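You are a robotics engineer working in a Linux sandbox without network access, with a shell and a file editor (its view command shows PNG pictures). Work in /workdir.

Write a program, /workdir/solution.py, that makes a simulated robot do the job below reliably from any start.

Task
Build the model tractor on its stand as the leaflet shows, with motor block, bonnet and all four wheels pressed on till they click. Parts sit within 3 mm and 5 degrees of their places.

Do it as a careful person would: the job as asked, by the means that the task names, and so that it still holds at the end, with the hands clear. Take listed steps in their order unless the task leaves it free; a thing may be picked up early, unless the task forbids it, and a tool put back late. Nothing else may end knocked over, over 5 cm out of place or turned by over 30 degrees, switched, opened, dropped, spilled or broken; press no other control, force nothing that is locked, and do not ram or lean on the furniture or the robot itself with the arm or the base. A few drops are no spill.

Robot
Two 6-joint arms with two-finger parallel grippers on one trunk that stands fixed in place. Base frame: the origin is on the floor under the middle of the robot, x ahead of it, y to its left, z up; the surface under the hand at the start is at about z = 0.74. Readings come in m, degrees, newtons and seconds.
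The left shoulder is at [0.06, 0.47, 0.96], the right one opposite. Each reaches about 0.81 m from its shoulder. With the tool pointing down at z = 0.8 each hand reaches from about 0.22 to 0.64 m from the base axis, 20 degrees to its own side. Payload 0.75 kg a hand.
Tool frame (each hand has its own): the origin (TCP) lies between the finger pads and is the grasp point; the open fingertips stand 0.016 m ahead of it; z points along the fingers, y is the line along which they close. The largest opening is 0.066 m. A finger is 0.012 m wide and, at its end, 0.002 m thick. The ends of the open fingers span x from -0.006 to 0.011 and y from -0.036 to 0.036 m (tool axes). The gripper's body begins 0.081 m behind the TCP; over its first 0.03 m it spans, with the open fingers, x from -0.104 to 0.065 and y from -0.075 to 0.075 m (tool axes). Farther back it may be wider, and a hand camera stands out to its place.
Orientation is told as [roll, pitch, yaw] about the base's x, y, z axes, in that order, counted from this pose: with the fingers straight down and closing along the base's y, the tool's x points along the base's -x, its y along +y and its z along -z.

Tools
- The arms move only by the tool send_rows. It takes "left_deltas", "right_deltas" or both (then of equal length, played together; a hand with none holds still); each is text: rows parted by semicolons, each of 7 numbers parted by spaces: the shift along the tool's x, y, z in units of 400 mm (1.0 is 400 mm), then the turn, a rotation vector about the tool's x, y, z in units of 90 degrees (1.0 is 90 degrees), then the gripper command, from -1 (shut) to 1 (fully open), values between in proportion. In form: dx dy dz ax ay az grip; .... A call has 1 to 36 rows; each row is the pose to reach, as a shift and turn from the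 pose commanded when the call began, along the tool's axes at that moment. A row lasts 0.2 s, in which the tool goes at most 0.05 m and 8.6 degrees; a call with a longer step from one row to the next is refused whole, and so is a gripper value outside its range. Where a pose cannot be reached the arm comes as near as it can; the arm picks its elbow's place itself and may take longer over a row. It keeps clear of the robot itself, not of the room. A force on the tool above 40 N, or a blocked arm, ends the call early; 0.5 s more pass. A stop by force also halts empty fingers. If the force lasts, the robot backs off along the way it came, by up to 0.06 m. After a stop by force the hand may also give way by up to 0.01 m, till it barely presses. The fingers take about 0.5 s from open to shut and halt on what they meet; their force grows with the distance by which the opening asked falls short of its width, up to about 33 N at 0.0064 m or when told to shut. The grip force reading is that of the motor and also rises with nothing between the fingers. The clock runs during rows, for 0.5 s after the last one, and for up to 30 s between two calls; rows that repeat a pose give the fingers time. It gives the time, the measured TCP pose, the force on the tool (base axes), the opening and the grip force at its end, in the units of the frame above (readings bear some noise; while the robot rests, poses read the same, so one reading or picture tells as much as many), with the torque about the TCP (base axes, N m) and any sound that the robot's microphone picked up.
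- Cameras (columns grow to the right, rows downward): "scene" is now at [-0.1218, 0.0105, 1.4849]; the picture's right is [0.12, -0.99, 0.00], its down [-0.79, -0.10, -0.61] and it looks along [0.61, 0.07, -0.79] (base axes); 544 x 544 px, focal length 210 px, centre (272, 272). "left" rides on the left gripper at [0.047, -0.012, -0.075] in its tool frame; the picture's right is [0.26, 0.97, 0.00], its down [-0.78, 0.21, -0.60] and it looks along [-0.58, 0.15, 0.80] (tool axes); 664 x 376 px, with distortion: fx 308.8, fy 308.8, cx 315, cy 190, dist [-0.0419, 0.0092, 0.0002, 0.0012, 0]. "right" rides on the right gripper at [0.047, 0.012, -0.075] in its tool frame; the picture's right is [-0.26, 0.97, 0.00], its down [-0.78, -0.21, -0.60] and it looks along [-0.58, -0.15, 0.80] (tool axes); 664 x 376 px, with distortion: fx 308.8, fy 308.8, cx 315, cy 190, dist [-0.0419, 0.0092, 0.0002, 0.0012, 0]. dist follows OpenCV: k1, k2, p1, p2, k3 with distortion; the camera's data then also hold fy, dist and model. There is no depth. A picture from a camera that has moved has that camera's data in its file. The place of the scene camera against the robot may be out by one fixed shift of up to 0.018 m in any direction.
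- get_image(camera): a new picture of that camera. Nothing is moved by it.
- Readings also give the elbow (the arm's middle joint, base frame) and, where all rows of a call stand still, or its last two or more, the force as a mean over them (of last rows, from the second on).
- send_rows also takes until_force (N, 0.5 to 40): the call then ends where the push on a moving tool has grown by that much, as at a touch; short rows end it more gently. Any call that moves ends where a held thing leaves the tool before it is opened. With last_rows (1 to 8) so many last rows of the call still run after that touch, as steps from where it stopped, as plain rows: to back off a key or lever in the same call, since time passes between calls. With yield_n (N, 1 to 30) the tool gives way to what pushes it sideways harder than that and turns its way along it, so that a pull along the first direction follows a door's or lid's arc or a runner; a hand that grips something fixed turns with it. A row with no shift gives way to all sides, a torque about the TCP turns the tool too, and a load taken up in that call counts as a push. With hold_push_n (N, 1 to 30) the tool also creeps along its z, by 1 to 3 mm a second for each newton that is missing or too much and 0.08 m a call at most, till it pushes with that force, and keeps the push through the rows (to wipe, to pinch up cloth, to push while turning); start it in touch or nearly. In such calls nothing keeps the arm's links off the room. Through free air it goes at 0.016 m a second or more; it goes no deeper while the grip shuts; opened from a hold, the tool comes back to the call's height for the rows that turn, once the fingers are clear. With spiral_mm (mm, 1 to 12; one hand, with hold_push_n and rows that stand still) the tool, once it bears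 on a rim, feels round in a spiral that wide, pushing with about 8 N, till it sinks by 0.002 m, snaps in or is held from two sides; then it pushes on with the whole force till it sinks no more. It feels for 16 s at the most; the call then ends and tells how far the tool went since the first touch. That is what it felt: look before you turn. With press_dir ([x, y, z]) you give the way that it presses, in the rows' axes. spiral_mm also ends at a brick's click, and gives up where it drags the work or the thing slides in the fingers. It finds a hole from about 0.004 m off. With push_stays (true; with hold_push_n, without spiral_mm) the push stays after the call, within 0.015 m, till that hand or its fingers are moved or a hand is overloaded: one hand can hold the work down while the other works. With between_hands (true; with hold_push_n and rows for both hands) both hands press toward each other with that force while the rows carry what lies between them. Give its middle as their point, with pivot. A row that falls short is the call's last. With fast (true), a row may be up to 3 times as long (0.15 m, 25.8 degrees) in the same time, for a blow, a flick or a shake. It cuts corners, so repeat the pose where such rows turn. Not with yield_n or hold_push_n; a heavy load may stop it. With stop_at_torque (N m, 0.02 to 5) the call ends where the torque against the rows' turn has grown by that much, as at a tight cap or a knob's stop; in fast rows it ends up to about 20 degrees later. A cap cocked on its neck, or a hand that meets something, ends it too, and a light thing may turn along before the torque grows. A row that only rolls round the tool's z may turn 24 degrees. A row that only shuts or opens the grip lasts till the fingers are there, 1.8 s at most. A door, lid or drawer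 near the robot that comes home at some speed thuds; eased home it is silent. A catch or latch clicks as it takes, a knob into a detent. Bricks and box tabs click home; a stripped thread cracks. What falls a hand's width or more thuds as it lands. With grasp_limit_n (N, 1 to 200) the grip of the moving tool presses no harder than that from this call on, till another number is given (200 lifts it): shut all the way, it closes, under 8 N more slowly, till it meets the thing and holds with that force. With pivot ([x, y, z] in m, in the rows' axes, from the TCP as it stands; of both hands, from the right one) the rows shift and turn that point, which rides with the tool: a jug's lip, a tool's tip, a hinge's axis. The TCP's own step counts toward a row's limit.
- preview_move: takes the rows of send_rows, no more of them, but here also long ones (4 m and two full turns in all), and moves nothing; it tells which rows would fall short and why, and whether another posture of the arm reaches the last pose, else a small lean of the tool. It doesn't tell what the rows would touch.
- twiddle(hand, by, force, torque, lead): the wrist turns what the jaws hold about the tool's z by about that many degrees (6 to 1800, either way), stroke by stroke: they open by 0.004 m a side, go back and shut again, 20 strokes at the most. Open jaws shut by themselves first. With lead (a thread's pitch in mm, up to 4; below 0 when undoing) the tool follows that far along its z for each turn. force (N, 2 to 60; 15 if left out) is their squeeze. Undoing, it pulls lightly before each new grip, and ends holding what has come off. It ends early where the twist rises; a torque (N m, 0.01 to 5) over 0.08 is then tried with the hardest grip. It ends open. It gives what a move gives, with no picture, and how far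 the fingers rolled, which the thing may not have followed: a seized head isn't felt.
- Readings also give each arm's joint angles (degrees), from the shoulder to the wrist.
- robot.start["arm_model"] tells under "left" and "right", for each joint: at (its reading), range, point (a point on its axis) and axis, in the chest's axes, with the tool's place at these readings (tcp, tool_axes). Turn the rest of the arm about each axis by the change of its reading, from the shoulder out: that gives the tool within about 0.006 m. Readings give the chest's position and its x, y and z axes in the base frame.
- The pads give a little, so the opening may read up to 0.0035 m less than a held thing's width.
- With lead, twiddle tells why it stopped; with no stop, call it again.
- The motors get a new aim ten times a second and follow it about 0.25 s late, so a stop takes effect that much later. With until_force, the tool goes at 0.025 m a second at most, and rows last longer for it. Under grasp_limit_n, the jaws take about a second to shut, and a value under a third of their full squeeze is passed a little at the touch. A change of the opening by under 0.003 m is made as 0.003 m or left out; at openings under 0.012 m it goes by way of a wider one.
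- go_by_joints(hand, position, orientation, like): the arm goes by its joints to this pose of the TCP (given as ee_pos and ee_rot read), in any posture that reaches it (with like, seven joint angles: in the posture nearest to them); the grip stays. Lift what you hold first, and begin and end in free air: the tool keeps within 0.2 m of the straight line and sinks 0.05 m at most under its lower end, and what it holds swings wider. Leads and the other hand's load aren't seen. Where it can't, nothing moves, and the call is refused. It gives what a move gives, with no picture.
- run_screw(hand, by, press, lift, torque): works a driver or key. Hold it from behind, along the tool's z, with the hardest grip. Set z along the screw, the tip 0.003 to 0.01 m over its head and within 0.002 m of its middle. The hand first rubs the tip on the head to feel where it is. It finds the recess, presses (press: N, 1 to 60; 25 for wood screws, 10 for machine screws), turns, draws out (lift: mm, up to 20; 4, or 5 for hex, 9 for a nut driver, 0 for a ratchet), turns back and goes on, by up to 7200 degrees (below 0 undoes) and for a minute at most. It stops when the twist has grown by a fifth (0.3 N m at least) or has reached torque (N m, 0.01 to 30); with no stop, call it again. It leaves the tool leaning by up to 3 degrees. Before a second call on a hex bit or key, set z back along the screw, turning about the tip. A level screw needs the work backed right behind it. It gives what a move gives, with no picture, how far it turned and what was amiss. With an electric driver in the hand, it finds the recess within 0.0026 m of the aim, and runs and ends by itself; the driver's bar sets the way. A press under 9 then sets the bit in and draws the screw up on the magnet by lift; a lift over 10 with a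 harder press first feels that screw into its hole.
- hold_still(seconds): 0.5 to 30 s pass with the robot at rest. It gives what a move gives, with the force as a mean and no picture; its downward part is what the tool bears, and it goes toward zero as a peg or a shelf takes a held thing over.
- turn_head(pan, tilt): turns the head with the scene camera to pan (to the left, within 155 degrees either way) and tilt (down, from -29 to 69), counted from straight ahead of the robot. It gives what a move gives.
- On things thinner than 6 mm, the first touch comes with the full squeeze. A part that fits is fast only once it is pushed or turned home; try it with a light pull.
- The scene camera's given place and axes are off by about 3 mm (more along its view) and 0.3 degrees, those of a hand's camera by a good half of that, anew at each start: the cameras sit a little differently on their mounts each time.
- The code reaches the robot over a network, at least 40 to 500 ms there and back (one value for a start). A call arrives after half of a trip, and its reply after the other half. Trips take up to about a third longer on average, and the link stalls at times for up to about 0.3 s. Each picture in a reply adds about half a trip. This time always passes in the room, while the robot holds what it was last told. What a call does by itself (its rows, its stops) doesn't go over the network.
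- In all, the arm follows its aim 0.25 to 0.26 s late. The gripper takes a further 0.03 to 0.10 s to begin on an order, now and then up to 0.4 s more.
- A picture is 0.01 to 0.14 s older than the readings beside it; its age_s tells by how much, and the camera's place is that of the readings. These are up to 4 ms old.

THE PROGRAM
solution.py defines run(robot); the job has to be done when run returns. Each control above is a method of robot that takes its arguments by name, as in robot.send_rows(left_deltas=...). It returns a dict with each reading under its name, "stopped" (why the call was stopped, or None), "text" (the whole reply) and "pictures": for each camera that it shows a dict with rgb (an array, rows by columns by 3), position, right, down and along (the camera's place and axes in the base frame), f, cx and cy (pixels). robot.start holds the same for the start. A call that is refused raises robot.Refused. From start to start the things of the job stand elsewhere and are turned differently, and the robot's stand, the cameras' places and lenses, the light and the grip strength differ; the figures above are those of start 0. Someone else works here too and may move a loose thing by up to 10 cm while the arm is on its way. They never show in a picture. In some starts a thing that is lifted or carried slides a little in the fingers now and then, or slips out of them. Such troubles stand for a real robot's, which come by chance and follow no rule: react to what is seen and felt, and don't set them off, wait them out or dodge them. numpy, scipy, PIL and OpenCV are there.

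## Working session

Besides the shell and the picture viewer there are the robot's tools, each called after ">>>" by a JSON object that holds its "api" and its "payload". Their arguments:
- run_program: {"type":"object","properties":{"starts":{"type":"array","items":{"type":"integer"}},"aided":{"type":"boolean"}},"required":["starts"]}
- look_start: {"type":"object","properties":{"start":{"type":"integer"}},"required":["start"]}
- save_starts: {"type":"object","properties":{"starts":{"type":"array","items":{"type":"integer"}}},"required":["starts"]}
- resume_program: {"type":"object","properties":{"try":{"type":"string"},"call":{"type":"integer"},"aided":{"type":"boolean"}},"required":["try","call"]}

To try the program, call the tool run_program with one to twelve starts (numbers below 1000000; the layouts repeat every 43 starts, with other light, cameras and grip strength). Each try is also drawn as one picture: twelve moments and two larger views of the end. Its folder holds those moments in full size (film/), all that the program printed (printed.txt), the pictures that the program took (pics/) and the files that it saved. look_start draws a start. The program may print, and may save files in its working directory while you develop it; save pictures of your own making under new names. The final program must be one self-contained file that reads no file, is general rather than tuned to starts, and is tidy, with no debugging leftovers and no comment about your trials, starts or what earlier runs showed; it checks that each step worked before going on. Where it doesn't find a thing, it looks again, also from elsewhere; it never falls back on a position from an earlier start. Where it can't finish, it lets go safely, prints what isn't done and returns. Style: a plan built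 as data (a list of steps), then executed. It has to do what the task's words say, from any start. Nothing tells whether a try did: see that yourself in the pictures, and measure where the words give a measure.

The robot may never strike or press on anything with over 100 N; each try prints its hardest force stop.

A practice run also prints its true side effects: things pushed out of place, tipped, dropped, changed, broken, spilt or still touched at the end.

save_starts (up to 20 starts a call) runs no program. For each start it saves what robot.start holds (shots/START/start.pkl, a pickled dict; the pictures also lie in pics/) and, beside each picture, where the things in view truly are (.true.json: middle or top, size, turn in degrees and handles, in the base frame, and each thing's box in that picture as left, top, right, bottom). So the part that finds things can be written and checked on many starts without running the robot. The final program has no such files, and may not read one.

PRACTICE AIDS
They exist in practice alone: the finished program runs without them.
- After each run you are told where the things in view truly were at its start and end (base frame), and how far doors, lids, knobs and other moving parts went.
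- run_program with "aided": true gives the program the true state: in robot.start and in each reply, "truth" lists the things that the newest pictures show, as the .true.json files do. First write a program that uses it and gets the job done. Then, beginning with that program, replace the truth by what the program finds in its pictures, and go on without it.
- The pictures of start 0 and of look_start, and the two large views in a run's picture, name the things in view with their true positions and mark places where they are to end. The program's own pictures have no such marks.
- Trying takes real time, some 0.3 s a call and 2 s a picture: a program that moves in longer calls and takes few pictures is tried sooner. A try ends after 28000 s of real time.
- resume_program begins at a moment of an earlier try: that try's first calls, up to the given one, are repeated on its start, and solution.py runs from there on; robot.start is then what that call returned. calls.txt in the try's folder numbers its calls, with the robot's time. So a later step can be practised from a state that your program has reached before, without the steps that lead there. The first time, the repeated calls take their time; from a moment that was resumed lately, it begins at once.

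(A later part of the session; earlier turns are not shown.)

```bash
cd /workdir; wc -l src/*; cat dev/lg.sh; cat dev/hooks2.py; cat dev/x8.py
```

```text
   112 src/a_geom.py
   169 src/b_solids.py
    26 src/c0_colours.py
   150 src/c1_models.py
   266 src/d_vision.py
   380 src/e_arms.py
   197 src/f_kit.py
    81 src/g_space.py
   218 src/h_search.py
   149 src/h_ways.py
   321 src/i_skills.py
   157 src/j_handle.py
   484 src/k_build.py
    51 src/l_plan.py
  2761 total
#!/bin/bash
# lg.sh RUN a b [grep -v pattern]: log lines for calls a..b
awk -v a=$2 -v b=$3 '{n=substr($2,2)+0; if ($2 ~ /^#/ && n>=a && n<=b) print}' /workdir/runs/$1/dev.txt | grep -vE "${4:- saw |creep|grip|CHECKP}" | sed -E 's/^ *[0-9]+ //; s/  +/ /g; s/\[ /[/g; s/ \]/]/g; s/([0-9])\.([] ])/\1\2/g; s/ cpu[0-9.]+//' | cut -c1-${5:-210}
NAMES={'grey motor block':MOTOR,'radiator grille':GRILLE,'dash and fuel tank':DASH,'teal bonnet':BONNET,'rear tractor wheel':REAR_WHEEL,'front tractor wheel':FRONT_WHEEL,'front ballast':BALLAST,'brown tractor seat':SEAT,'mudguard':MUDGUARD,'roll bar':ROLL_BAR,'steering wheel':STEERING_WHEEL,'air cleaner':AIR_CLEANER,'exhaust stack':EXHAUST,'tractor chassis on its stand':CHASSIS}
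def brief(x):
    if isinstance(x,Thing): return f'{x.kind.name}@{x.middle.round()} tilt{angle(x.pose[:3,2],Z):.0f} yaw{heading(x.pose):.0f}'
    if isinstance(x,Arm): return x.name
    if isinstance(x,Hold): return f'Hold({x.cost:.0f} {x.arm.name} w{x.grasp.width} tcp{x.tool[:3,3].round()} z{x.tool[:3,2].round(2)} x{x.tool[:3,0].round(1)} inpart z{(inverse(x.where)@x.tool)[:3,2].round(1)} y{(inverse(x.where)@x.tool)[:3,1].round(1)} p{(inverse(x.where)@x.tool)[:3,3].round()})' if x.arm else 'NOHOLD'
    if isinstance(x,(bool,np.bool_,float,int,str)): return str(x)
    if isinstance(x,tuple): return ','.join(map(brief,x))
    return ''
def truth_near(robot,thing):
    ts=[t for t in robot.truth if NAMES.get(t['name']) is thing.kind]
    if not ts: return ''
    t=min(ts,key=lambda t:np.linalg.norm(np.array(t['centre'])*1000-thing.middle))
    return f"TRUE{(np.array(t['centre'])*1000-thing.middle).round()} tilt{t.get('tilt')} yaw{wrap(t.get('yaw',0)-90):.0f}"
def traced(cls,name):
    f=getattr(cls,name)
    def g(self,*a,**k):
        t=time.process_time()
        r=f(self,*a,**k)
        say('<',name,brief(r),*[brief(x)+(' '+truth_near(self.rig.robot,x) if name in('inspect','sits') else '') for x in a if isinstance(x,Thing)],'cpu%.1f'%(time.process_time()-t)); return r
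    setattr(cls,name,g)
for n in('pick','put','inspect','survey','sits','refind_chassis'): traced(Builder,n)
for n in('pick','stop'): traced(Planner,n)
def offs(f):
    o=f.offset; return f'{o[:3,3].round(1)} r{np.degrees(log_rot(o)).round(1)}'
def traced_f(name):
    f=getattr(Fitting,name)
    def g(self,*a,**k):
        r=f(self,*a,**k); rep=LOG['last']
        say('   f.'+name,*a,*k,brief(r),offs(self),'F',np.round(rep[self.arm.name+'_ft_force']),'CLICK' if self.clicked else ''); return r
    setattr(Fitting,name,g)
for n in('watch','witness','push','land','engage','slide_on','press_home'): traced_f(n)
_bp=Fitting.brace_poses
def brace_poses(self):
    for i,t in enumerate(_bp(self)):
        if i%5==0: say('   brace',apply(inverse(self.bench.chassis.pose)@t,FINGERTIP).round(),t[:3,2].round(2))
        yield t
Fitting.brace_poses=brace_poses
_route=Bench.route
def route(self,arm,goal):
    t=time.process_time(); p,s=_route(self,arm,goal); t=time.process_time()-t
    if s>1 or t>3: say('   route',arm.name,goal[:3,3].round(),'legs',None if p is None else len(p),'short',float(s),'cpu %.1f'%t)
    return p,s
Bench.route=route
_travel=Bench.travel
def travel(self,arm,goal):
    try: _travel(self,arm,goal)
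    finally: LOG['marks'].append(('travel',ncall(),arm.name,(arm.pose-goal)[:3,3]))
Bench.travel=travel
_fco=Fitting.carry_out
def fco(self):
    say('  FITTING',self.part.kind.name,self.arm.name,'z',self.tool_at(0)[:3,2].round(2),'x',self.tool_at(0)[:3,0].round(1)); return _fco(self)
Fitting.carry_out=fco
_creep=Bench.creep
def creep(self,arm,goal):
    _creep(self,arm,goal); say('     creep',(apply(arm.pose,FINGERTIP)-apply(goal,FINGERTIP)).round(1),'%.1f'%apart(arm.pose,goal)[1])
Bench.creep=creep
_measure=Bench.measure
def measure(self,arm,picture,thing,*a,**k):
    before=inverse(arm.camera.pose)@thing.pose
    r=_measure(self,arm,picture,thing,*a,**k)
    LOG['pics'][picture.number].setdefault('tried',[]).append((thing.kind.name,before,inverse(arm.camera.pose)@thing.pose,r,[(p.kind.name,p.place) for p in self.parts if p.place is not None] if thing is self.chassis else []))
    if not r: say('  NOT SEEN',arm.name,thing.kind.name)
    return r
Bench.measure=measure
_rwr=Search.right_way_round
def rwr(self,s):
    ways=_rwr(self,s); say('   ways',*['%.0f/%.2f'%(w.score,w.support) for w in ways[:4]]); return ways
Search.right_way_round=rwr
_grip=Rig.grip
def grip(self,arm,o): _grip(self,arm,o); say('     grip',o,'gap',arm.gap,LOG['last'][arm.name+'_finger_force'])
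Rig.grip=grip
_sg=Builder.stand_goal
def sg(self): g=_sg(self); say('stand',self.chassis.pose[:3,3],heading(self.chassis.pose),'->',g[:3,3],'front',self.ground.front); return g
Builder.stand_goal=sg
def print(*a): say('TROUBLE' if ':' in a[0] else '',*a)
_sightings=Builder.sightings
def sightings(self,part,pictures,near=None):
    t=time.process_time(); r=_sightings(self,part,pictures,near)
    say('< sightings',part.kind.name,*['%s %.0f/%.2f'%(apply(x.pose,part.model.middle).round(),x.score,x.support) for x in r[:3]],'cpu%.1f'%(time.process_time()-t)); return r
Builder.sightings=sightings
def quick_sightings(self,part,pictures,near=None):
    taken=[p.middle for p in self.parts if p.found and p is not part and p.place is None]
    pts=[np.array(t['centre'])*1000 for t in self.rig.robot.all_truth[::-1] if NAMES.get(t['name']) is part.kind]
    pts=[p for p in pts if all(np.linalg.norm(p-q)>25 for q in taken) and p[2]<797]
    if not pts or near is not None: return sightings(self,part,pictures,near)
    search=Search(pictures,part.kind,pts[0])
    return [search.refined(search.guesses(2))] if search.pictures else []
class TimeUp(Exception): pass
CAP=2600
_note=Rig.note
def note(self,reply):
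    if reply.get('time_s',0)>CAP: raise TimeUp()
    return _note(self,reply)
Rig.note=note
def dev_run(robot,b=None,first=0,last=99,most=2):
    b=b or Builder(robot,[s.details[0] for s in PLAN if s.action is Builder.fit]); bad=[]
    try:
        for i,step in list(enumerate(PLAN))[first:last]:
            say('=====',i,step.name)
            if step.action is Builder.check_built and bad: break
            if not b.carry_out(step):
                bad.append(step.name); say('FAILED',step.name)
                if i<3 or len(bad)>=most: break
            checkpoint(b,str(i))
        b.withdraw()
    except TimeUp: bad.append('TIME UP')
    say('END',bad); builtins.print('END',bad)
_fr=Bench.feel_round
def feel_round(self,arm,way,point):
    t=LOG['t']; p=apply(arm.pose,point); _fr(self,arm,way,point); say('   feel_round went',(apply(arm.pose,point)-p).round(1),'press',unit(arm.point_motion(point)[0]@arm.sag(way,point)).round(2),'dt %.0f'%(LOG['t']-t))
Bench.feel_round=feel_round
_ct=Rig.command_together
def ct(self,orders,*a):
    r=_ct(self,orders,*a); rep=LOG['last']
    say('   together',*[f"{apply(x.pose,FINGERTIP).round(1)} F{np.round(rep[x.name+'_ft_force'])}" for x in orders],'clicks',self.clicks); return r
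Rig.command_together=ct
_bo=Squeeze.best_bearings
def bo(self):
    r=_bo(self)
    say('   bearings',*[(b.arm.name,round(b.cost),b.opening,None if b.tool is None else b.tool[:3,2].round(1)) for b in r]); self.now=r; LOG['sq']=None; globals()['SQ']=self; return r
Squeeze.best_bearings=bo
def ct(self,orders,*a):
    r=_ct(self,orders,*a); rep=LOG['last']
    say('   together',*[f"{((apply(b.arm.pose,b.point)-SQ.hub(b.wheel))@SQ.bench.chassis.pose[:3,:3]).round(1)} F{np.round(rep[b.arm.name+'_ft_force'])}" for b in SQ.now],'clicks',self.clicks); return r
Rig.command_together=ct
traced(Builder,'make_room')
CAP=3100
run=guarded(dev_run)
```

```bash
cd /workdir; cat src/i_skills.py src/j_handle.py
```

```text
# ---------------------------------------------------------------- looking and moving

WIDE_SEARCH = (14, 10, 8, 5, 3, 2, 2)


class Trouble(Exception):
    """A step cannot be done as things stand."""


class Bench:
    """The robot at the table: what it knows of the things, and how it looks at them and moves among them."""

    def __init__(self, robot, kinds):
        self.rig = Rig(robot)
        self.belief, self.arms = self.rig.belief, self.rig.arms
        self.chassis = Thing(self.belief, CHASSIS)
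        self.parts = [Thing(self.belief, kind) for kind in kinds]
        self.ground, self.floor, self.far = Ground(), np.full(CELLS.shape[:2], TABLE + 100), 640.0
        self.cradles = {kind: [] for kind in kinds}

    @property
    def things(self):
        """All that is known to stand somewhere; fitted parts count as part of the chassis."""
        return [thing for thing in (self.chassis, *self.parts) if thing.found and thing.place is None]

    def load(self, arm):
        return next((thing for thing in self.things if thing.parent is arm), None)

    def space(self, without, hand=None, far=0.0):
        clouds = [apply(thing.pose, thing.model.shell) for thing in self.things if thing is not without]
        if hand:
            clouds.append(apply(hand.pose, hand_cloud(round(hand.gap, -1))))
        return Space(clouds, self.floor, max(far, self.far))

    def check_load(self, arm):
        """Notices when the hand has lost its load, which is then taken to lie below it."""
        load = self.load(arm)
        if load and arm.gap < load.held_gap - 7:
            below = load.kind.standing(pose(load.pose[:3, :3]), *load.middle[:2], BOARD)
            load.restart(None, below, spread(20, 20), below)
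            load.doubts = []
            raise Trouble(f'the {load.kind.name} slipped out of the fingers')

    def drive(self, arm, orders, pace):
        """Commands joint angles. True if the motion was stopped."""
        stopped = self.rig.command(arm, orders, pace)
        self.check_load(arm)
        return stopped

    def move(self, arm, path, pace):
        return self.drive(arm, arm.orders_for([arm.angles(tool) for tool in path]), pace)

    def creep(self, arm, goal):
        """A short leg through free air. The next one counts from where the hand has truly come to rest."""
        if not self.move(arm, [goal], 6.0) and apart(arm.pose, goal)[0] < 6:
            arm.anchor()

    def lean_on(self, arm, force, point, steps=()):
        """Pushes with this force at a point in the tool, and meanwhile takes these steps across it."""
        order = arm.orders_for([arm.joints])[-1] + arm.sag(force, point)
        laps = [order + arm.sway(step, point, unit(force)) + arm.sag(0.2 * step, point) for step in steps]
        self.drive(arm, [order, *laps, order], 5.0)

    def feel_round(self, arm, way, point):
        """Lets the robot feel round for a hole. It is told to press aslant, so that the soft arm pushes along the way."""
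        press = unit(arm.point_motion(point)[0] @ arm.sag(way, point))
        self.rig.play({arm: [arm.aim] * 10}, hold_push_n=4, spiral_mm=4, press_dir=(press @ arm.aim[:3, :3]).tolist())
        arm.lose_aim()
        self.check_load(arm)
        self.rig.resync(arm)

    def route(self, arm, goal):
        load = self.load(arm)
        bodies = [(hand_model(round(max(arm.gap, arm.opening))), np.eye(4))] + ([(load.model, load.local)] if load else [])
        return self.space(load, self.rig.other(arm), max(arm.pose[0, 3], goal[0, 3]) + 40).route(arm, goal, bodies)

    def travel(self, arm, goal):
        self.rig.resync(arm)
        path, shortfall = self.route(arm, goal)
        if path is None:
            raise Trouble('there is no free way for the hand')
        arm.trim = np.zeros(6)
        pace = 10.0 if shortfall > 3 else 28.0 if self.load(arm) else 42.0
        if self.drive(arm, arm.orders_for(path), pace) or apart(arm.pose, goal)[0] > 22:
            arm.lose_aim()
            raise Trouble('the hand was held up on its way')
        arm.anchor()

    def back_off(self, arm):
        """Draws a hand that is close to something back along its fingers."""
        behind = arm.pose @ shift(z=-30)
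        if self.space(self.load(arm)).room(hand_model(round(arm.gap)), arm.pose) < 10 and arm.reaches(behind):
            self.move(arm, [behind], 6.0)

    def park(self, arm):
        home = shift(300, arm.side * 360, 1020) @ pointing(-arm.side * 20)
        if apart(arm.pose, home)[0] > 40:
            self.travel(arm, home)

    def viewpoint(self, arm, point, distance, azimuth=0.0, lean=0.0, roll=0.0):
        """A free tool pose, as near as may be to the one asked for, that shows the point between the fingertips."""
        eye = arm.camera.local[:3, 3]
        sight = unit(np.array([0, 0, 15.0]) - eye)
        space = self.space(self.load(arm), self.rig.other(arm), point[0] + 20)
        options = itertools.product(range(-36, 49, 12), (1, 0.75, 0.5, 0), (0, 30, 70, 120))
        for more_lean, share, farther in sorted(options, key=lambda o: abs(o[0]) + (1 - o[1]) * 35 + o[2] * 0.4):
            turned = pointing(bearing(arm, point) + azimuth * share, lean + more_lean, roll * share)
            tool = shift(*point) @ turned @ shift(*-(eye + sight * (distance + farther)))
            if arm.spare(tool) > 4 and space.room(hand_model(WIDEST), tool) > 12:
                return tool
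        raise Trouble('there is no place to look from')

    def look(self, arm, point, distance, **direction):
        viewpoint = self.viewpoint(arm, np.array(point, float), distance, **direction)
        if arm.opening < WIDEST:
            self.rig.grip(arm, WIDEST)
        self.travel(arm, viewpoint)
        return self.rig.picture(arm)

    def measure(self, arm, picture, thing, jumps=(), spans=(8, 5, 3, 2, 2), least=0.25, others=(), start=None):
        """Fits the thing to the picture and, if enough of its edges are found, takes that in.
        jumps: other poses that it may have gone to unnoticed; one is believed if it fits clearly better."""
        expected, covariance, _ = self.belief.relation(arm.camera, thing)
        view = inverse(arm.camera.pose)
        others = [(other.model, view @ other.pose) for other in others]
        fit = fit_edges(picture, thing.model, expected, covariance, spans, start, others)
        if len(jumps):
            loose = thing.own(spread(4, 8), thing.level)
            rivals = [fit_edges(picture, thing.model, view @ jump, covariance + loose, spans, None, others) for jump in jumps]
            rival = max(rivals, key=lambda rival: rival.support * min(rival.edges, 0.8 * fit.edges + 10))
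            if rival.support > max(1.12 * fit.support + 0.02, least):
                thing.loosen(spread(4, 8), thing.level)
                fit = fit_edges(picture, thing.model, expected, covariance + loose, (3, 2), rival.in_camera, others)
        if fit.support < least:
            return False
        self.belief.absorb(arm.camera, thing, fit)
        picture.pose = arm.camera.pose
        return True

    def check_fingers(self, arm, picture):
        """Learns from the fingers' outline how the camera sits on the hand."""
        picture.blocked[:] = np.inf
        expected, covariance, _ = self.belief.relation(arm.camera, arm)
        fit = fit_edges(picture, finger_model(round(arm.gap, 1)), expected, covariance, (14, 10, 6, 3, 2))
        fit.information = fit.information * 0.3
        self.belief.absorb(arm.camera, arm, fit)
        self.rig.develop(arm, picture)

    def level_chassis(self, where, mm, degrees):
        """Starts afresh from the knowledge that the stand is flat on the table, near this pose."""
        where = shift(*where[:2, 3], TABLE) @ turn(Z, heading(where))
        self.chassis.restart(None, where, spread((mm, mm, 0.4), (0.05, 0.05, degrees)), where)

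    def seek_chassis(self, arm, picture):
        """Finds the chassis on its blue plate in a picture, however it is turned."""
        chassis, grid = self.chassis, picture.grid(4)
        blue = likeness(picture.tones(cv2.blur(picture.rgb, (5, 5))[grid[..., 1], grid[..., 0]]), COLOUR_NAMES.index('blue'))
        points = picture.ground(grid[(blue > 0.3) & picture.shows(grid)].tolist() + [[0, 0]])
        points = points[(points[:, 0] > 220) & (points[:, 0] < 680) & (abs(points[:, 1]) < 200)]
        if len(points) < 60:
            return False
        centre = chassis.pose[:3, 3] if chassis.found else np.median(points, axis=0)
        yaws = heading(chassis.pose) + np.arange(-32, 33, 8) if chassis.found else range(0, 360, 8)
        view = inverse(picture.pose)
        window = Window(picture, apply(view, centre + Z * 44), 190, 4.0)
        guesses = sorted((window.match(chassis.model, view @ shift(*centre) @ turn(Z, yaw)) for yaw in yaws),
                         key=lambda guess: -guess[0])
        fits = [fit_edges(picture, chassis.model, guess, spread(12, 5), (14, 12, *WIDE_SEARCH[1:])) for _, guess in guesses[:5]]
        best = max(fits, key=lambda fit: fit.support)
        if not chassis.found:
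            self.level_chassis(picture.pose @ best.in_camera, 40, 10)
        least = 0.22 if chassis.found else 0.3
        seen = best.edges > 200 and self.measure(arm, picture, chassis, (), (4, 3, 2, 2), least, start=best.in_camera)
        chassis.found |= seen
        return seen

    def calibrate(self, arm):
        """Finds the chassis and, by seeing it from several sides, the arm's own errors."""
        self.park(self.rig.other(arm))
        for point in ((450, 0), (380, 0), (520, 0), (450, 60), (450, -60)):
            picture = self.look(arm, self.chassis.middle if self.chassis.found else (*point, 770), 290, azimuth=arm.side * 20)
            self.check_fingers(arm, picture)
            if self.seek_chassis(arm, picture):
                break
        else:
            raise Trouble('the chassis is not to be seen')
        for azimuth, lean, roll in ((0, 0, 0), (0, 10, 50), (0, 10, -50), (arm.side * 40, 25, 0), (0, 20, -arm.side * 100)):
            picture = self.look(arm, self.chassis.middle, 200, azimuth=azimuth, lean=lean, roll=roll)
            if not self.measure(arm, picture, self.chassis, spans=WIDE_SEARCH, least=0.35):
                self.seek_chassis(arm, picture)

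    def refind_chassis(self, arms, park=True):
        """Measures the chassis anew after it may have been shifted."""
        self.level_chassis(self.chassis.pose, 40, 10)
        for arm in arms:
            if park:
                self.park(self.rig.other(arm))
            views = ({}, {'lean': 15, 'roll': 50}, {'lean': 15, 'roll': -50})
            if not any(self.seek_chassis(arm, self.look(arm, self.chassis.middle, 220, **view)) for view in views):
                raise Trouble('the chassis is not to be seen')

    def overview(self):
        """Pictures of both sides of the table."""
        pictures = []
        for arm in self.arms[::-1]:
            self.park(self.rig.other(arm))
            for x, y in ((370, 90), (470, 170), (610, 160), (600, 340), (460, 370), (310, 400), (300, 230)):
                pictures.append(self.look(arm, (x, arm.side * y, BOARD), 270).without([self.chassis]))
        return pictures

    def survey(self, pictures):
        """Notes where these pictures show the parts that are still to be fitted."""
        pictures = [picture.without([]) for picture in pictures]
        loose = sorted((part for part in self.parts if part.place is None), key=lambda part: EASIEST_FIRST.index(part.kind))
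        for part in loose:
            part.found = False
        for part in loose:
            for sighting in self.sightings(part, pictures)[:1]:
                self.assume(part, sighting)
                for picture in pictures:
                    picture.block(part.model, part.pose)

    def sightings(self, part, pictures, near=None):
        """Where these pictures may show a part, the likeliest first. Places where it was sought in vain count less."""
        def worth(sighting):
            return sighting.clarity * 0.5 ** part.misses_near(sighting.pose)

        sightings = []
        for point in candidates(pictures, part.kind, self.ground.front, 12):
            search = Search(pictures, part.kind, point)
            if search.pictures and (near is None or np.linalg.norm((point - near)[:2]) < 170):
                sightings = sorted(sightings + [search.refined(search.guesses(2))], key=worth, reverse=True)
                if sightings[0].support > 0.36 * part.kind.contrast and worth(sightings[0]) > 650:
                    break
        return [sighting for sighting in sightings if sighting.support > 0.17 * part.kind.contrast]

    def assume(self, part, sighting):
        part.found, part.doubts = True, []
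        part.restart(None, sighting.pose, spread(4, 6), sighting.pose)

    def nearer_arm(self, point):
        return min(self.arms, key=lambda arm: np.linalg.norm(arm.shoulder - point))

    def close_search(self, arm, part, views):
        others = [thing for thing in self.things if thing is not part]
        pictures = [self.look(arm, part.middle, 135 + part.model.reach, **view).without(others) for view in views]
        search = Search(pictures, part.kind, part.middle)
        return search if len(search.pictures) == len(views) else None, pictures[-1]

    @staticmethod
    def socket_views(arm, part, poses):
        """The two directions from which the sockets of a part on its side would show, whichever way round it lies."""
        for where in poses:
            if abs(where[2, 2]) < 0.5:
                sights = wrap(heading(swing(X, where[:3, 2])) - bearing(arm, part.middle) + np.array([0, 180])).clip(-165, 165)
                return [{'azimuth': azimuth, 'lean': 15 * np.cos(np.radians(azimuth - sight)), 'roll': azimuth - sight}
                        for azimuth, sight in zip(sights.clip(-70, 70), sights)]
        return []

    def inspect(self, part):
        """Makes sure from close pictures how a part lies. False if it is not where it was last seen."""
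        arm = self.nearer_arm(part.middle)
        self.park(self.rig.other(arm))
        side = arm.side * (-1) ** part.failures
        views = self.socket_views(arm, part, [part.pose] * (part.kind in WHEELS))
        search, picture = self.close_search(arm, part, views or [{'azimuth': 40 * side, 'lean': 18}, {'azimuth': -25 * side, 'lean': 3}])
        ways = search.right_way_round(search.refined([Sighting(0, part.pose), *search.guesses(5)])) if search else []
        if not ways or ways[0].clarity * 0.7 ** part.misses_near(ways[0].pose) < 380 * 0.8 ** part.failures:
            part.misses.append(part.middle)
            return False
        ways = [way for way in ways if way.score * part.credit(way.pose) > 0.7 * ways[0].score * part.credit(ways[0].pose)]
        if len(ways) > 1:
            views = self.socket_views(arm, part, [way.pose for way in ways])
            search, picture = self.close_search(arm, part, views or [{'lean': 5, 'roll': side * 125} for side in SIDES])
            if search:
                again = [search.polished(way.pose) for way in ways]
                ways = [replace(new, score=old.score + new.score) for old, new in zip(ways, again)]
        best = max(ways, key=lambda way: way.score * part.credit(way.pose)).pose
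        part.doubts = [inverse(best) @ part.pose @ doubt for doubt in part.doubts]
        part.restart(arm.camera, inverse(arm.camera.pose) @ best, spread(1.2, 1.5), best @ shift(*part.model.middle))
        part.hand_to(None)
        self.measure(arm, picture, part, spans=(3, 2, 2), least=0.2 * part.kind.contrast)
        self.settle(part)
        return True

    def settle(self, thing):
        """Takes in that a thing's lowest point touches the table or a board."""
        foot = min(thing.model.extremes, key=lambda point: apply(thing.pose, point)[2])
        at, up = apply(thing.pose, foot), thing.pose[2, :3]
        levels = {min(BOARD, self.floor[cell_of(at + step * 9)]) for step in (X, -X, Y, -Y)}
        miss = min((level - at[2] for level in levels), key=abs)
        if abs(miss) < 6:
            self.belief.constrain(None, thing, [np.r_[up, np.cross(foot, up)]], [miss], [0.8])

    def confirm(self, part, sightings):
        """Looks closely at the likeliest sightings till one proves to be the part."""
        for sighting in sightings[:3]:
            self.assume(part, sighting)
            if self.inspect(part):
                return True
        part.found = False
        return False

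    def locate(self, part):
        """Finds a part where it was last, else round about, else anywhere on the table."""
        if part.found:
            point, arm = np.r_[part.middle[:2], BOARD], self.nearer_arm(part.middle)
            if self.inspect(part):
                return
            part.found = False
            pictures = [self.look(arm, point + step, 270).without(self.things) for step in circle(70, 4)]
            if self.confirm(part, self.sightings(part, pictures, point)):
                return
        pictures = self.overview()
        self.survey(pictures)
        others = [thing for thing in self.things if thing is not part]
        if not any(self.confirm(part, self.sightings(part, [picture.without(things) for picture in pictures]))
                   for things in (others, [])):
            raise Trouble(f'the {part.kind.name} is not to be seen')


# ---------------------------------------------------------------- handling the parts


class Handler(Bench):
    """Picks parts up, sets them down, and turns them over on the table where it must."""

    def pick(self, part, hold):
        arm, name = hold.arm, part.kind.name
        grasp, squared = inverse(part.pose) @ hold.tool, inverse(part.pose) @ hold.where @ hold.grasp.tool
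        self.park(self.rig.other(arm))
        space = self.space(part, far=part.middle[0] + 30)
        arm.opening = max((min(WIDEST, hold.grasp.width + more) for more in (20, 14, 8)),
                          key=lambda gap: min(4, space.room(hand_model(gap), hold.tool)))
        self.travel(arm, hold.tool @ shift(z=-32))
        picture = self.rig.picture(arm)
        part.loosen(spread((1, 1, 0.2), (0.3, 0.3, 1)), part.level)
        nudges = [moved(part.pose, step) for step in (0 * X, *circle(5, 6))]
        if not self.measure(arm, picture, part, nudges, least=0.2 * part.kind.contrast,
                            others=[self.chassis] * (part is not self.chassis)):
            raise Trouble(f'the {name} is no longer where it was')
        goal, part.taken_by = part.pose @ grasp, hold.grasp
        for back in (23, 15):
            self.creep(arm, goal @ shift(z=-back))
        self.move(arm, [goal], 5.0)
        if (inverse(goal) @ arm.pose)[2, 3] < -3:
            arm.anchor()
            self.move(arm, [goal], 5.0)
        if (inverse(goal) @ arm.pose)[2, 3] < -5:
            self.move(arm, [goal @ shift(z=-36)], 10.0)
            raise Trouble(f'the fingers did not get round the {name}')
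        self.rig.grip(arm, 0)
        if not -6 < arm.gap - hold.grasp.width < 4:
            self.let_go(arm, part)
            raise Trouble(f'the fingers did not close on the {name} as they should')
        self.take_over(arm, part, squared)

    def take_over(self, arm, part, grasp):
        """The fingers have centred the part and squared it with their pads."""
        part.source, part.held_gap = part.pose, arm.gap
        if part.on_edge and part.middle[2] < BOARD + part.model.extremes.max() + 3 and not self.cradle_under(part):
            self.cradles[part.kind].append(part.pose)
        part.hand_to(arm)
        part.loosen(spread((0.6, 4, 0.6), (8, 2, 5)), arm.pose @ shift(*FINGERTIP))
        contact = grasp @ shift(*FINGERTIP)
        misses = -untwist(shift(*-FINGERTIP) @ part.local @ contact)
        self.belief.constrain(arm, part, adjoint(inverse(contact))[[1, 3, 5]], misses[[1, 3, 5]], (0.5, 0.04, 0.025))

    def cradle_under(self, part):
        return any(np.linalg.norm(apply(cradle, part.model.middle) - part.middle) < 15 for cradle in self.cradles[part.kind])

    def watch_load(self, arm, picture):
        """Sees how the part sits in the fingers now, even if it has slid."""
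        part, tips = self.load(arm), arm.pose @ shift(*FINGERTIP)
        part.loosen(spread((0.4, 0.1, 0.4), (0.3, 1.5, 0.3)), tips)
        slides = [tips @ shift(x, 0, z) @ turn(Y, degrees) @ inverse(tips) @ part.pose
                  for x, z, degrees in ((0, 0, 0), (4, 0, 0), (-4, 0, 0), (0, 5, 0), (0, 0, 14), (0, 0, -14))]
        return self.measure(arm, picture, part, slides, least=0.18, others=[self.chassis])

    def let_go(self, arm, part):
        """Opens as far as there is room, and draws the fingers back."""
        if part.parent is arm:
            part.hand_to(None)
        space, tool = self.space(part, far=part.middle[0] + 30), arm.pose
        self.rig.grip(arm, max((min(WIDEST, round(arm.gap) + more) for more in (16, 11, 7, 5)),
                               key=lambda gap: min(1.5, space.room(hand_model(gap), tool))))
        self.move(arm, [tool @ shift(z=-32)], 8.0)

    def put(self, part, where):
        """Sets a held part down at this pose."""
        arm = part.parent
        self.park(self.rig.other(arm))
        self.travel(arm, moved(where @ inverse(part.local), Z * 25))
        self.watch_load(arm, self.rig.picture(arm))
        goal = where @ inverse(part.local)
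        for height in (15, 7):
            self.creep(arm, moved(goal, Z * height))
        self.move(arm, [moved(goal, -Z * 2.5)], 3.0)
        if part.on_edge and arm.pose[2, 3] > goal[2, 3] + 1.5:
            self.feel_round(arm, -Z, apply(inverse(arm.pose), part.middle - Z * part.model.extremes.max()))
            self.move(arm, [arm.pose], 4.0)
        self.let_go(arm, part)
        part.loosen(spread(1.5, 3), part.level)

    def stops_for(self, part, needed):
        """Poses in which the part would rest safely: in an empty cradle, or on plain ground well away from everything.
        needed: points round which the room is needed for other work."""
        clear = np.ones(CELLS.shape[:2], np.uint8)
        clear[cell_of(self.space(part).points)] = 0
        for point in needed:
            clear[np.linalg.norm(CELLS - point[:2], axis=2) < 130] = 0
        level, clear = self.ground.level_room(), cv2.distanceTransform(clear, cv2.DIST_L2, 5) * CELL
        for cradle in self.cradles[part.kind]:
            if clear[cell_of(apply(cradle, part.model.middle))] > 15:
                yield from ((cradle @ way_round, 25) for way_round in (np.eye(4), shift(z=2 * part.model.middle[2]) @ turn(X, 180)))
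        worth = np.minimum(level - 0.8 * part.model.reach, 15) + np.minimum(clear - part.model.reach, 45)
        worth[(level < 0.8 * part.model.reach + 4) | (clear < part.model.reach + 12) | (abs(CELLS[..., 1]) > 400)
              | (abs(CELLS[..., 0] - self.ground.front - 200) > 145)] = 0
        for _ in range(12):
            cell = np.unravel_index(worth.argmax(), worth.shape)
            if worth[cell] <= 0:
                break
            for lying, tipping in part.kind.rests:
                for turned in part.kind.unlike([turn(Z, yaw) @ lying for yaw in range(0, 360, 20)] if tipping > 8.5 else [], 7):
                    yield part.kind.standing(turned, *CELLS[cell], self.floor[cell]), 250 / tipping + (60 - worth[cell]) / 3
            worth[np.linalg.norm(CELLS - CELLS[cell], axis=2) < 80] = 0

    def planner(self, part, goal, needed=()):
        space = self.space(part, far=part.middle[0] + 30)
        return Planner(self.arms, part.kind, goal, lambda: self.stops_for(part, needed), space, part.shunned)

    def set_aside(self, part, planner):
        """Puts a held part where it can best be taken again."""
        stop = planner.stop(part.parent, part.grasp)
        self.put(part, stop.where if stop.arm else part.source)

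    def take(self, part, planner, way=Z):
        """Picks a part up and lifts it this way."""
        hold = planner.pick(part.pose)
        try:
            if hold.arm is None:
                raise Trouble(f'there is no way to take the {part.kind.name}')
            self.pick(part, hold)
        except Trouble:
            part.misses.append(part.middle)
            raise
        self.move(hold.arm, [moved(hold.arm.pose, 30 * way)], 8.0)
        self.watch_load(hold.arm, self.rig.picture(hold.arm))

    def fetch(self, part, place):
        """Gets the part into a hand so that it can be put on its place, and gives that hold."""
        for _ in range(6):
            on_pegs = part.parent is self.chassis
            if on_pegs:
                part.hand_to(None)
            else:
                self.locate(part)
            planner = self.planner(part, self.chassis.pose @ place)
            self.take(part, planner, part.pose[:3, 2] if on_pegs else Z)
            hold = planner.to_goal(part.parent, part.grasp, LEEWAY)
            if hold.arm:
                return hold
            self.set_aside(part, planner)
        raise Trouble(f'the {part.kind.name} could not be brought into a usable grip')

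    def make_room(self, point, needed):
        """Moves the loose part that is most in the way of a point to where it is clear of the needed ones."""
        def leeway(part):
            points = apply(part.pose, part.model.extremes)
            return (np.linalg.norm((points - point)[:, :2], axis=1) - points[:, 2]).min()

        part = min((thing for thing in self.things if thing is not self.chassis), key=leeway)
        self.locate(part)
        planner = self.planner(part, moved(self.chassis.pose, Z * 140), needed)
        self.take(part, planner)
        self.set_aside(part, planner)
```

```bash
cd /workdir; cat src/f_kit.py src/g_space.py src/h_ways.py
```

```text
# ---------------------------------------------------------------- the parts and how they can be held


FINGERTIP = np.array([3.0, 0, 16.4])
PAD = FINGERTIP - list(itertools.product((-3, 0, 3), [0], range(3, 13)))


def closing_along(axis, along):
    """The turn of a tool whose fingers close along the axis and point along the other way."""
    return pose(np.array([np.cross(axis, along), axis, along]).T)


@dataclass
class Grip:
    """Two faces of a part that the fingers can take, and how much is to be said against them.
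    A grip that is not fit for building serves only to turn the part over. step: the degrees between its directions."""
    middle: tuple
    axis: np.ndarray
    width: float
    cost: float = 0.0
    builds: bool = True
    step: int = 15


@dataclass(eq=False)
class Grasp:
    """A grip from one direction: tool is the tool's pose in the part's axes."""
    tool: np.ndarray
    width: float
    cost: float
    builds: bool


@dataclass(eq=False)
class Kind:
    """turns: how many turns about its z leave the part looking the same. travel: how far it goes onto its pegs.
    contrast: how well its edges show against a board. showing: the height at which it stands out most from above."""
    name: str
    model: Model
    grips: list
    turns: int = 1
    travel: float = 8.0
    clicks: bool = False
    contrast: float = 1.0
    showing: float = 8.0

    @cached_property
    def likenesses(self):
        return np.array([turn(Z, 360 * count / self.turns) for count in range(self.turns)])

    @cached_property
    def grasps(self):
        grasps, shell = [], self.model.shell
        directions = [(grip, degrees) for grip in self.grips for degrees in range(0, 360, grip.step)]
        for (grip, degrees), side, (depth, shallow) in itertools.product(directions, SIDES, ((5.0, 0), (0.0, 5), (-5.0, 15))):
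            middle, axis, width = grip.middle, grip.axis, grip.width
            along = apply(turn(axis, degrees), X if axis is Z else Z)
            tool = shift(*middle) @ closing_along(side * axis, along) @ shift(*Z * depth - FINGERTIP)
            if max(self.model.distance(apply(tool, PAD + Y * pad * width / 2)).min() for pad in SIDES) > 2.3:
                continue
            body, closed, opened = apply(inverse(tool), shell), hand_model(width), hand_model(min(WIDEST, width + 8))
            if all(closed.distance(body + X * aside).min() > -1.2 for aside in (2, -2)) and all(
                    opened.distance(body + Z * back).min() > 1.5 for back in (10, 22)):
                grasps.append(Grasp(tool, width, grip.cost + shallow, grip.builds))
        return grasps

    @cached_property
    def tools(self):
        return np.array([grasp.tool for grasp in self.grasps])

    @lru_cache(maxsize=None)
    def clearances(self, up):
        """For each likeness and grasp, how far the hand stays above the table when the part lies this way up."""
        ups = np.einsum('i,lij,gjk->lgk', up, self.likenesses[:, :3, :3], self.tools[:, :3])
        lowest = [(ups[:, index, :3] @ hand_model(min(WIDEST, grasp.width + 8)).extremes.T).min(1)
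                  for index, grasp in enumerate(self.grasps)]
        return np.where(ups[..., 2] < -0.3, np.transpose(lowest) + ups[..., 3] - (self.model.extremes @ up).min(), -np.inf)

    @cached_property
    def sockets(self):
        return [middle for solid, middle in zip(self.model.solids, self.model.middles) if middle[2] < 0 and solid.colour == 'black']

    @cached_property
    def centre_of_mass(self):
        axes = [np.linspace(low, high, 25) for low, high in zip(self.model.extremes.min(0), self.model.extremes.max(0))]
        grid = np.array(np.meshgrid(*axes)).reshape(3, -1).T
        return grid[self.model.distance(grid) < 0].mean(0)

    @cached_property
    def rests(self):
        """The turns in which the part can lie on a table, each with the angle by which it may be tipped."""
        ways = unit(np.array([[np.cos(t), np.sin(t)] for t in np.radians(np.arange(0, 360, 5))]))
        rests = []
        for down in np.vstack([np.eye(3), -np.eye(3), self.model.hull.equations[:, :3]]):
            lying = swing(down, -Z)
            points = apply(lying, self.model.extremes - self.centre_of_mass)
            rise = points[:, 2] - points[:, 2].min()
            margin = (points[rise < 0.4, :2] @ ways.T).max(0).min()
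            rests.append((lying, np.degrees(np.arctan2(margin, -points[:, 2].min()))))
        distinct = []
        for lying, tipping in sorted(rests, key=lambda rest: -rest[1] - 3 * (abs(rest[0][2, :3]).max() > 0.9999)):
            if tipping > 4.5 and all(angle(lying[2, :3], (known @ like)[2, :3]) > 25
                                   for known, _ in distinct for like in self.likenesses):
                distinct.append((lying, tipping))
        return distinct

    @cached_property
    def flips(self):
        """The turns about its middle after which the part fills much the same space and may be mistaken for itself."""
        body = self.model.shell[::5]
        turns = [shift(*self.centre_of_mass) @ pose(turned) @ shift(*-self.centre_of_mass)
                 for turned in Rotation.create_group('O').as_matrix()]
        return self.unlike([flip for flip in turns if np.mean(self.model.distance(apply(flip, body)) > 3) < 0.25], 10)

    def alike(self, where, others, degrees):
        """Whether the part at this pose is turned much as at another one, or at one of several."""
        traces = np.einsum('aij,bij->ab', (where @ self.likenesses)[:, :3, :3], np.reshape(others, (-1, 4, 4))[:, :3, :3])
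        return traces.max(initial=-1) >= 1 + 2 * np.cos(np.radians(degrees))

    def unlike(self, poses, degrees):
        """Leaves out each pose that is turned like an earlier one."""
        kept = []
        for where in poses:
            if not self.alike(where, kept, degrees):
                kept.append(where)
        return kept

    def standing(self, turned, x, y, floor):
        """The pose with that turn in which the part's middle is over x, y and it touches the floor."""
        middle = apply(turned, self.model.middle)
        return shift(x - middle[0], y - middle[1], floor - apply(turned, self.model.extremes)[:, 2].min()) @ turned


ROUND = 24

CHASSIS = Kind('chassis', Model(chassis()), [Grip((-19, 0, 72), Y, 30), Grip((14, 0, 60), Y, 26)])
MOTOR = Kind('motor block', Model(motor()), [Grip((2, 0, 15), Y, 27), Grip((0, 0, 14), X, 58, 15, False),
                                             Grip((0, 0, 15), Z, 30, 0, False)], travel=9.0, clicks=True)
GRILLE = Kind('grille', Model(grille()), [Grip((-6.5, 0, 22), Y, 30), Grip((-4, 0, 12), Y, 30, 5), Grip((-3, 0, 27), Y, 30, 20),
                                          Grip((0, 0, 15), X, 16, 0, False), Grip((0, 0, 15), Z, 30, 0, False)],
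              contrast=0.7, showing=26.0)
DASH = Kind('dash', Model(dash()), [Grip((0, 0, 19), Y, 30), Grip((0, 0, 18), X, 20, 3)])
BONNET = Kind('bonnet', Model(bonnet()), [Grip((-5, 0, 7), Y, 33), Grip((0, 0, 7), Z, 14, 0, False)], travel=10.0, clicks=True)
REAR_WHEEL = Kind('rear wheel', Model(rear_wheel()), [Grip((29, 0, 10.5), Z, 21)], ROUND, 16.5, True)
FRONT_WHEEL = Kind('front wheel', Model(front_wheel()), [Grip((0, 0, 6.5), Y, 48), Grip((14, 0, 6.5), Z, 13, 10)], ROUND, 9.6, True)
BALLAST = Kind('ballast', Model(ballast()), [Grip((0, 0, 11), Y, 34), Grip((4, 0, 11), Y, 34, 6), Grip((0, 0, 11), X, 18),
                                             Grip((0, 0, 9), Z, 18, 0, False)], 2)
SEAT = Kind('seat', Model(seat()), [Grip((-2, 0, 16), Y, 30), Grip((0, 0, 14), X, 27, 20)])
MUDGUARD = Kind('mudguard', Model(mudguard()), [Grip((0, -0.5, 10), X, 28, step=5), Grip((0, 16, 26), X, 56, 90),
                                                Grip((0, 16, 30), Y, 18, 70)])
ROLL_BAR = Kind('roll bar', Model(roll_bar()), [Grip((0, 0, 58), Y, 49, 15), Grip((0, 0, 29), Y, 38, 5), Grip((0, 0, 6), Y, 38),
                                                Grip((0, 0, 6), X, 10)], 2)
STEERING_WHEEL = Kind('steering wheel', Model(steering_wheel()), [Grip((0, 0, 15), Y, 33)], ROUND)
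AIR_CLEANER = Kind('air cleaner', Model(air_cleaner()), [Grip((0, 0, 17), Y, 16)], ROUND)
EXHAUST = Kind('exhaust', Model(exhaust()), [Grip((0, 0, 20), Y, 12)], ROUND, showing=22.0)
WHEELS, PRESSED_AT_ONCE = (REAR_WHEEL, FRONT_WHEEL), (MOTOR, BONNET)
EASIEST_FIRST = [REAR_WHEEL, FRONT_WHEEL, BONNET, MUDGUARD, DASH, BALLAST, AIR_CLEANER, SEAT, MOTOR, ROLL_BAR, STEERING_WHEEL,
                 GRILLE, EXHAUST]


class Thing(Frame):
    """The chassis or one part. place: where on the chassis it has been fitted. caught: whether it has clicked.
    source: where it was picked up. shunned: the grasps with which it could not be fitted.
    misses: the points where it was sought in vain. doubts: the ways round, in its own axes, in which it did not go on."""

    def __init__(self, belief, kind):
        super().__init__(belief, None, np.eye(4), spread(1, 1))
        self.kind, self.model, self.found, self.caught = kind, kind.model, False, False
        self.place = self.source = self.taken_by = None
        self.held_gap, self.failures, self.shunned, self.misses, self.doubts = 0.0, 0, [], [], []

    def misses_near(self, where):
        return sum(np.linalg.norm((apply(where, self.model.middle) - miss)[:2]) < 25 for miss in self.misses)

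    def credit(self, where):
        """Less than one if the part did not go on when it was taken to lie this way round."""
        return 0.7 ** sum(self.kind.alike(where, self.pose @ doubt, 40) for doubt in self.doubts)

    @property
    def middle(self):
        return apply(self.pose, self.model.middle)

    @property
    def on_edge(self):
        return self.kind in WHEELS and abs(self.pose[2, 2]) < 0.2

    @property
    def grasp(self):
        """How the hand holds the thing at present."""
        return replace(self.taken_by, tool=inverse(self.local))

    @property
    def level(self):
        """The base's axes at the thing's middle."""
        return shift(*self.middle)


# ---------------------------------------------------------------- free space

DOWN = pose(np.diag([-1.0, 1, -1]))
CELL = 3.0
CELLS = np.dstack(np.meshgrid(np.arange(160, 760, CELL), np.arange(-540, 540, CELL), indexing='ij'))


def cell_of(points):
    index = np.clip(np.rint((points[..., :2] - CELLS[0, 0]) / CELL), 0, np.array(CELLS.shape[:2]) - 1).astype(int)
    return index[..., 0], index[..., 1]


def pointing(azimuth, lean=0.0, roll=0.0):
    """The tool's turn: down, leaning toward the azimuth, then rolled about its own z."""
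    return turn(Z, azimuth) @ turn(Y, -lean) @ DOWN @ turn(Z, roll)


def bearing(arm, point):
    return np.degrees(np.arctan2(*(point - arm.shoulder)[1::-1]))


class Space:
    """What a hand and its load must keep clear of: a cloud of points, a height for each cell and a far limit."""

    def __init__(self, clouds, floor, far):
        self.points, self.floor, self.far = np.vstack([np.zeros((0, 3))] + clouds), floor, far

    def room(self, model, where):
        """How far the model is from touching anything, up to 15 mm."""
        corners = apply(where, model.corners)
        low, high = corners.min(0) - 15, corners.max(0) + 15
        near = self.points[((self.points > low) & (self.points < high)).all(1)]
        beyond = np.maximum(self.far - corners[:, 0] + 0.58 * (corners[:, 2] - TABLE), corners[:, 2] - 1080)
        return min(model.distance(apply(inverse(where), near)).min(initial=15), beyond.min(),
                   (corners[:, 2] - self.floor[cell_of(corners)]).min())

    def route(self, arm, goal, bodies):
        """Joint angles that lead to the goal, and by how much that way falls short of being roomy. If need be the
        hand backs out, rises over the things and comes in along its fingers. bodies: (model, pose in the tool)."""
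        def room(tool):
            return min(self.room(model, tool @ offset) for model, offset in bodies)

        def raised(tool, height):
            inward = unit((arm.shoulder - tool[:3, 3]) * [1, 1, 0])
            options = (moved(tool, Z * max(0, height - tool[2, 3]) + inward * mm) for mm in (0, 20, 45, 80))
            return next(filter(arm.reaches, options), tool)

        @lru_cache(maxsize=None)
        def shortfall(a, b):
            worst = 0.0
            for joints in np.linspace(a, b, 2 + int(abs(np.subtract(b, a)).max() / 0.045))[1:]:
                tool = arm.tool(joints)
                wanted = min(12, *(end - 1 + 0.1 * apart(tool, at)[0] for end, at in zip(rooms, ends)))
                free = room(tool)
                if free < min(wanted - 2, 3):
                    return np.inf
                worst = max(worst, wanted - free)
            return worst

        ends = start, _ = arm.pose, goal
        rooms, ways = [room(end) for end in ends], []
        exits = [[end, *filter(arm.reaches, (end @ shift(z=-35), end @ shift(z=-90)))] for end in ends]
        for out, back in itertools.product(*exits):
            low, high = sorted((out[2, 3], back[2, 3]))
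            for height in (low, max(high, low + 40), 910, 960, 1010, 1060):
                tools = [start, out, raised(out, height), raised(back, height), back, goal]
                tools = [start] + [b for a, b in zip(tools, tools[1:]) if not np.allclose(a, b)]
                length = sum(apart(a, b)[0] + 30 for a, b in zip(tools, tools[1:]))
                ways.append((length, [tuple(arm.angles(tool)) for tool in tools]))
        best = None, np.inf
        for _, corners in sorted(ways):
            worst = 0.0
            for leg in zip(corners, corners[1:]):
                worst = worst if worst >= best[1] else max(worst, shortfall(*leg))
            if worst < best[1]:
                best = list(np.array(corners[1:] or corners)), worst
            if worst < 1:
                break
        return best


# ---------------------------------------------------------------- choosing how to take a part to its place

REGRASP, LEEWAY = 45.0, 1.8
SKEWS = [(shift(*FINGERTIP) @ turn(X, degrees) @ shift(*-FINGERTIP), 5 * abs(degrees)) for degrees in (0, 12, -12)]


def strain(arm, tools, upright=0.006):
    """What is to be said against each of these tool poses; infinite where the arm cannot work there."""
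    lean = np.degrees(np.arccos(np.clip(-tools[..., 2, 2], -1, 1)))
    spare = np.min([arm.spare(near) for near in (tools, tools @ shift(z=-30), shift(z=30) @ tools)], axis=0)
    return np.where((spare > 0) & (lean < 76), upright * lean ** 2 + np.interp(spare, (0, 8, 20), (30, 6, 0)), np.inf)


@dataclass
class Hold:
    """An arm's tool pose on a part that stands at some pose."""
    cost: float
    arm: Arm = None
    where: np.ndarray = None
    tool: np.ndarray = None
    grasp: Grasp = None


NO_HOLD = Hold(np.inf)


class Planner:
    """Finds the cheapest chain of grasps, with stops on the table between them if need be. It works on a graph whose
    nodes are the goal, each arm with each grasp, and the stops. The links between grasps and stops are at first costed
    with only the table in the way, and are checked against the things around when a chain is to use them."""

    def __init__(self, arms, kind, goal, stops, space, shunned):
        """goal: the pose at which the part is to end. stops: gives (pose, cost) for places to set it down."""
        self.arms, self.kind, self.goal, self.space, self.find_stops = arms, kind, goal, space, stops
        self.rooms, self.checked, self.stops = {}, set(), None
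        self.holders = list(itertools.product(arms, kind.grasps))
        self.costs = np.array([grasp.cost + sum(max(0, 30 - 0.6 * apart(grasp.tool, bad.tool)[1]) for bad in shunned)
                               for _, grasp in self.holders])
        self.finish = np.array([self.to_goal(arm, grasp).cost for arm, grasp in self.holders])
        self.onward = self.finish

    def hold(self, arm, where, grasp, fitting=False, leeway=0.0, skew=np.eye(4)):
        """The best way to have this grasp on the part at this pose. What was planned with a margin is later
        allowed some leeway. Fingers that come askew turn the part square as they close."""
        wheres = where @ self.kind.likenesses
        tools = wheres @ grasp.tool @ skew
        costs = strain(arm, tools, 0.03 if fitting else 0.006)
        hand = hand_model(min(WIDEST, grasp.width + (4 if fitting else 8)))
        for index in np.argsort(costs)[:min(6, (costs < 150).sum())]:
            tool, room = tools[index], 15.0
            for near in (tool, tool @ shift(z=-22), moved(tool, where[:3, 2] * 14 if fitting else Z * 14)):
                room = room if room < 0.5 - leeway else min(room, self.room(hand, near))
            if room >= 0.5 - leeway:
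                return Hold(costs[index] + 5 * max(0, 4 - room), arm, wheres[index], tool, grasp)
        return NO_HOLD

    def room(self, hand, tool):
        key = hand, tool.tobytes()
        if key not in self.rooms:
            self.rooms[key] = self.space.room(hand, tool)
        return self.rooms[key]

    def to_goal(self, arm, grasp, leeway=0.0):
        return self.hold(arm, self.goal, grasp, True, leeway) if grasp.builds else NO_HOLD

    def rough(self, where, leeway=0.0, skew=np.eye(4)):
        """For each arm with each grasp, the cost at this pose with only the table in the way."""
        usable = self.kind.clearances(tuple(where[2, :3].round(3))) > 1.5 - leeway
        likeness, grasp = np.nonzero(usable)
        tools = (where @ self.kind.likenesses)[likeness] @ self.kind.tools[grasp] @ skew
        costs = np.full((len(self.arms), *usable.shape), np.inf)
        costs[:, usable] = [strain(arm, tools) for arm in self.arms]
        return costs.min(1).ravel()

    def link_stops(self):
        """Builds the graph; its links lead away from the goal, which is the last node."""
        if self.stops is not None:
            return
        stops = list(self.find_stops())
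        self.stops = np.reshape([where for where, _ in stops], (-1, 4, 4))
        puts = np.reshape([self.rough(where) for where in self.stops], (-1, len(self.holders))) + 1
        picks = puts + self.costs + REGRASP + np.array([cost for _, cost in stops])[:, None]
        links = np.zeros((len(self.holders) + len(stops) + 1,) * 2, np.float32)
        held, resting = slice(len(self.holders)), slice(len(self.holders), -1)
        links[-1, held], links[held, resting], links[resting, held] = self.finish + 1, picks.T, puts
        self.links = csr_matrix(np.where(np.isfinite(links), links, 0))
        self.reckon()

    def reckon(self):
        self.onward, self.next = dijkstra(self.links, indices=self.links.shape[0] - 1, return_predecessors=True)

    def proven(self, node):
        """Checks the cheapest chain from this node. False if it has turned out dearer than reckoned."""
        dearer = False
        while self.stops is not None and self.next[node] < len(self.next) - 1 and len(self.checked) < 2500:
            holder, stop = sorted((node, self.next[node]))
            if (holder, stop) not in self.checked:
                self.checked.add((holder, stop))
                arm, grasp = self.holders[holder]
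                more = self.hold(arm, self.stops[stop - len(self.holders)], grasp).cost + 1 - self.links[stop, holder]
                if more > 3:
                    self.links[stop, holder] += more
                    self.links[holder, stop] += more
                    dearer = True
            node = self.next[node]
        if dearer:
            self.reckon()
        return not dearer

    def cheapest(self, bounds, nodes, find_hold):
        """The best of some first moves, each with a lower bound of its cost and the node to which it leads."""
        holds = {}
        while np.isfinite(totals := bounds + self.onward[nodes]).any():
            index = totals.argmin()
            if index not in holds:
                holds[index], bounds[index] = find_hold(index)
            elif self.proven(nodes[index]):
                return replace(holds[index], cost=totals[index])
        return NO_HOLD

    def first_pick(self, where):
        def find_hold(index):
            (skew, cost), (arm, grasp) = SKEWS[index // len(self.holders)], self.holders[nodes[index]]
            hold = self.hold(arm, where, grasp, leeway=LEEWAY, skew=skew)
            return hold, hold.cost + cost + self.costs[nodes[index]]

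        bounds = np.concatenate([self.rough(where, LEEWAY, skew) + cost + self.costs for skew, cost in SKEWS])
        nodes = np.arange(len(bounds)) % len(self.holders)
        return self.cheapest(bounds, nodes, find_hold)

    def pick(self, where):
        """How best to take the part from this pose."""
        direct = self.first_pick(where)
        if direct.cost < 1.4 * REGRASP:
            return direct
        self.link_stops()
        return self.first_pick(where)

    def stop(self, arm, grasp):
        """Where best to set down a part that is held by this grasp."""
        def find_hold(index):
            hold = self.hold(arm, self.stops[index], grasp, leeway=1.5 * LEEWAY)
            return hold, hold.cost

        self.link_stops()
        bounds = strain(arm, self.stops[:, None] @ self.kind.likenesses @ grasp.tool).min(1)
        return self.cheapest(bounds, len(self.holders) + np.arange(len(self.stops)), find_hold)
```

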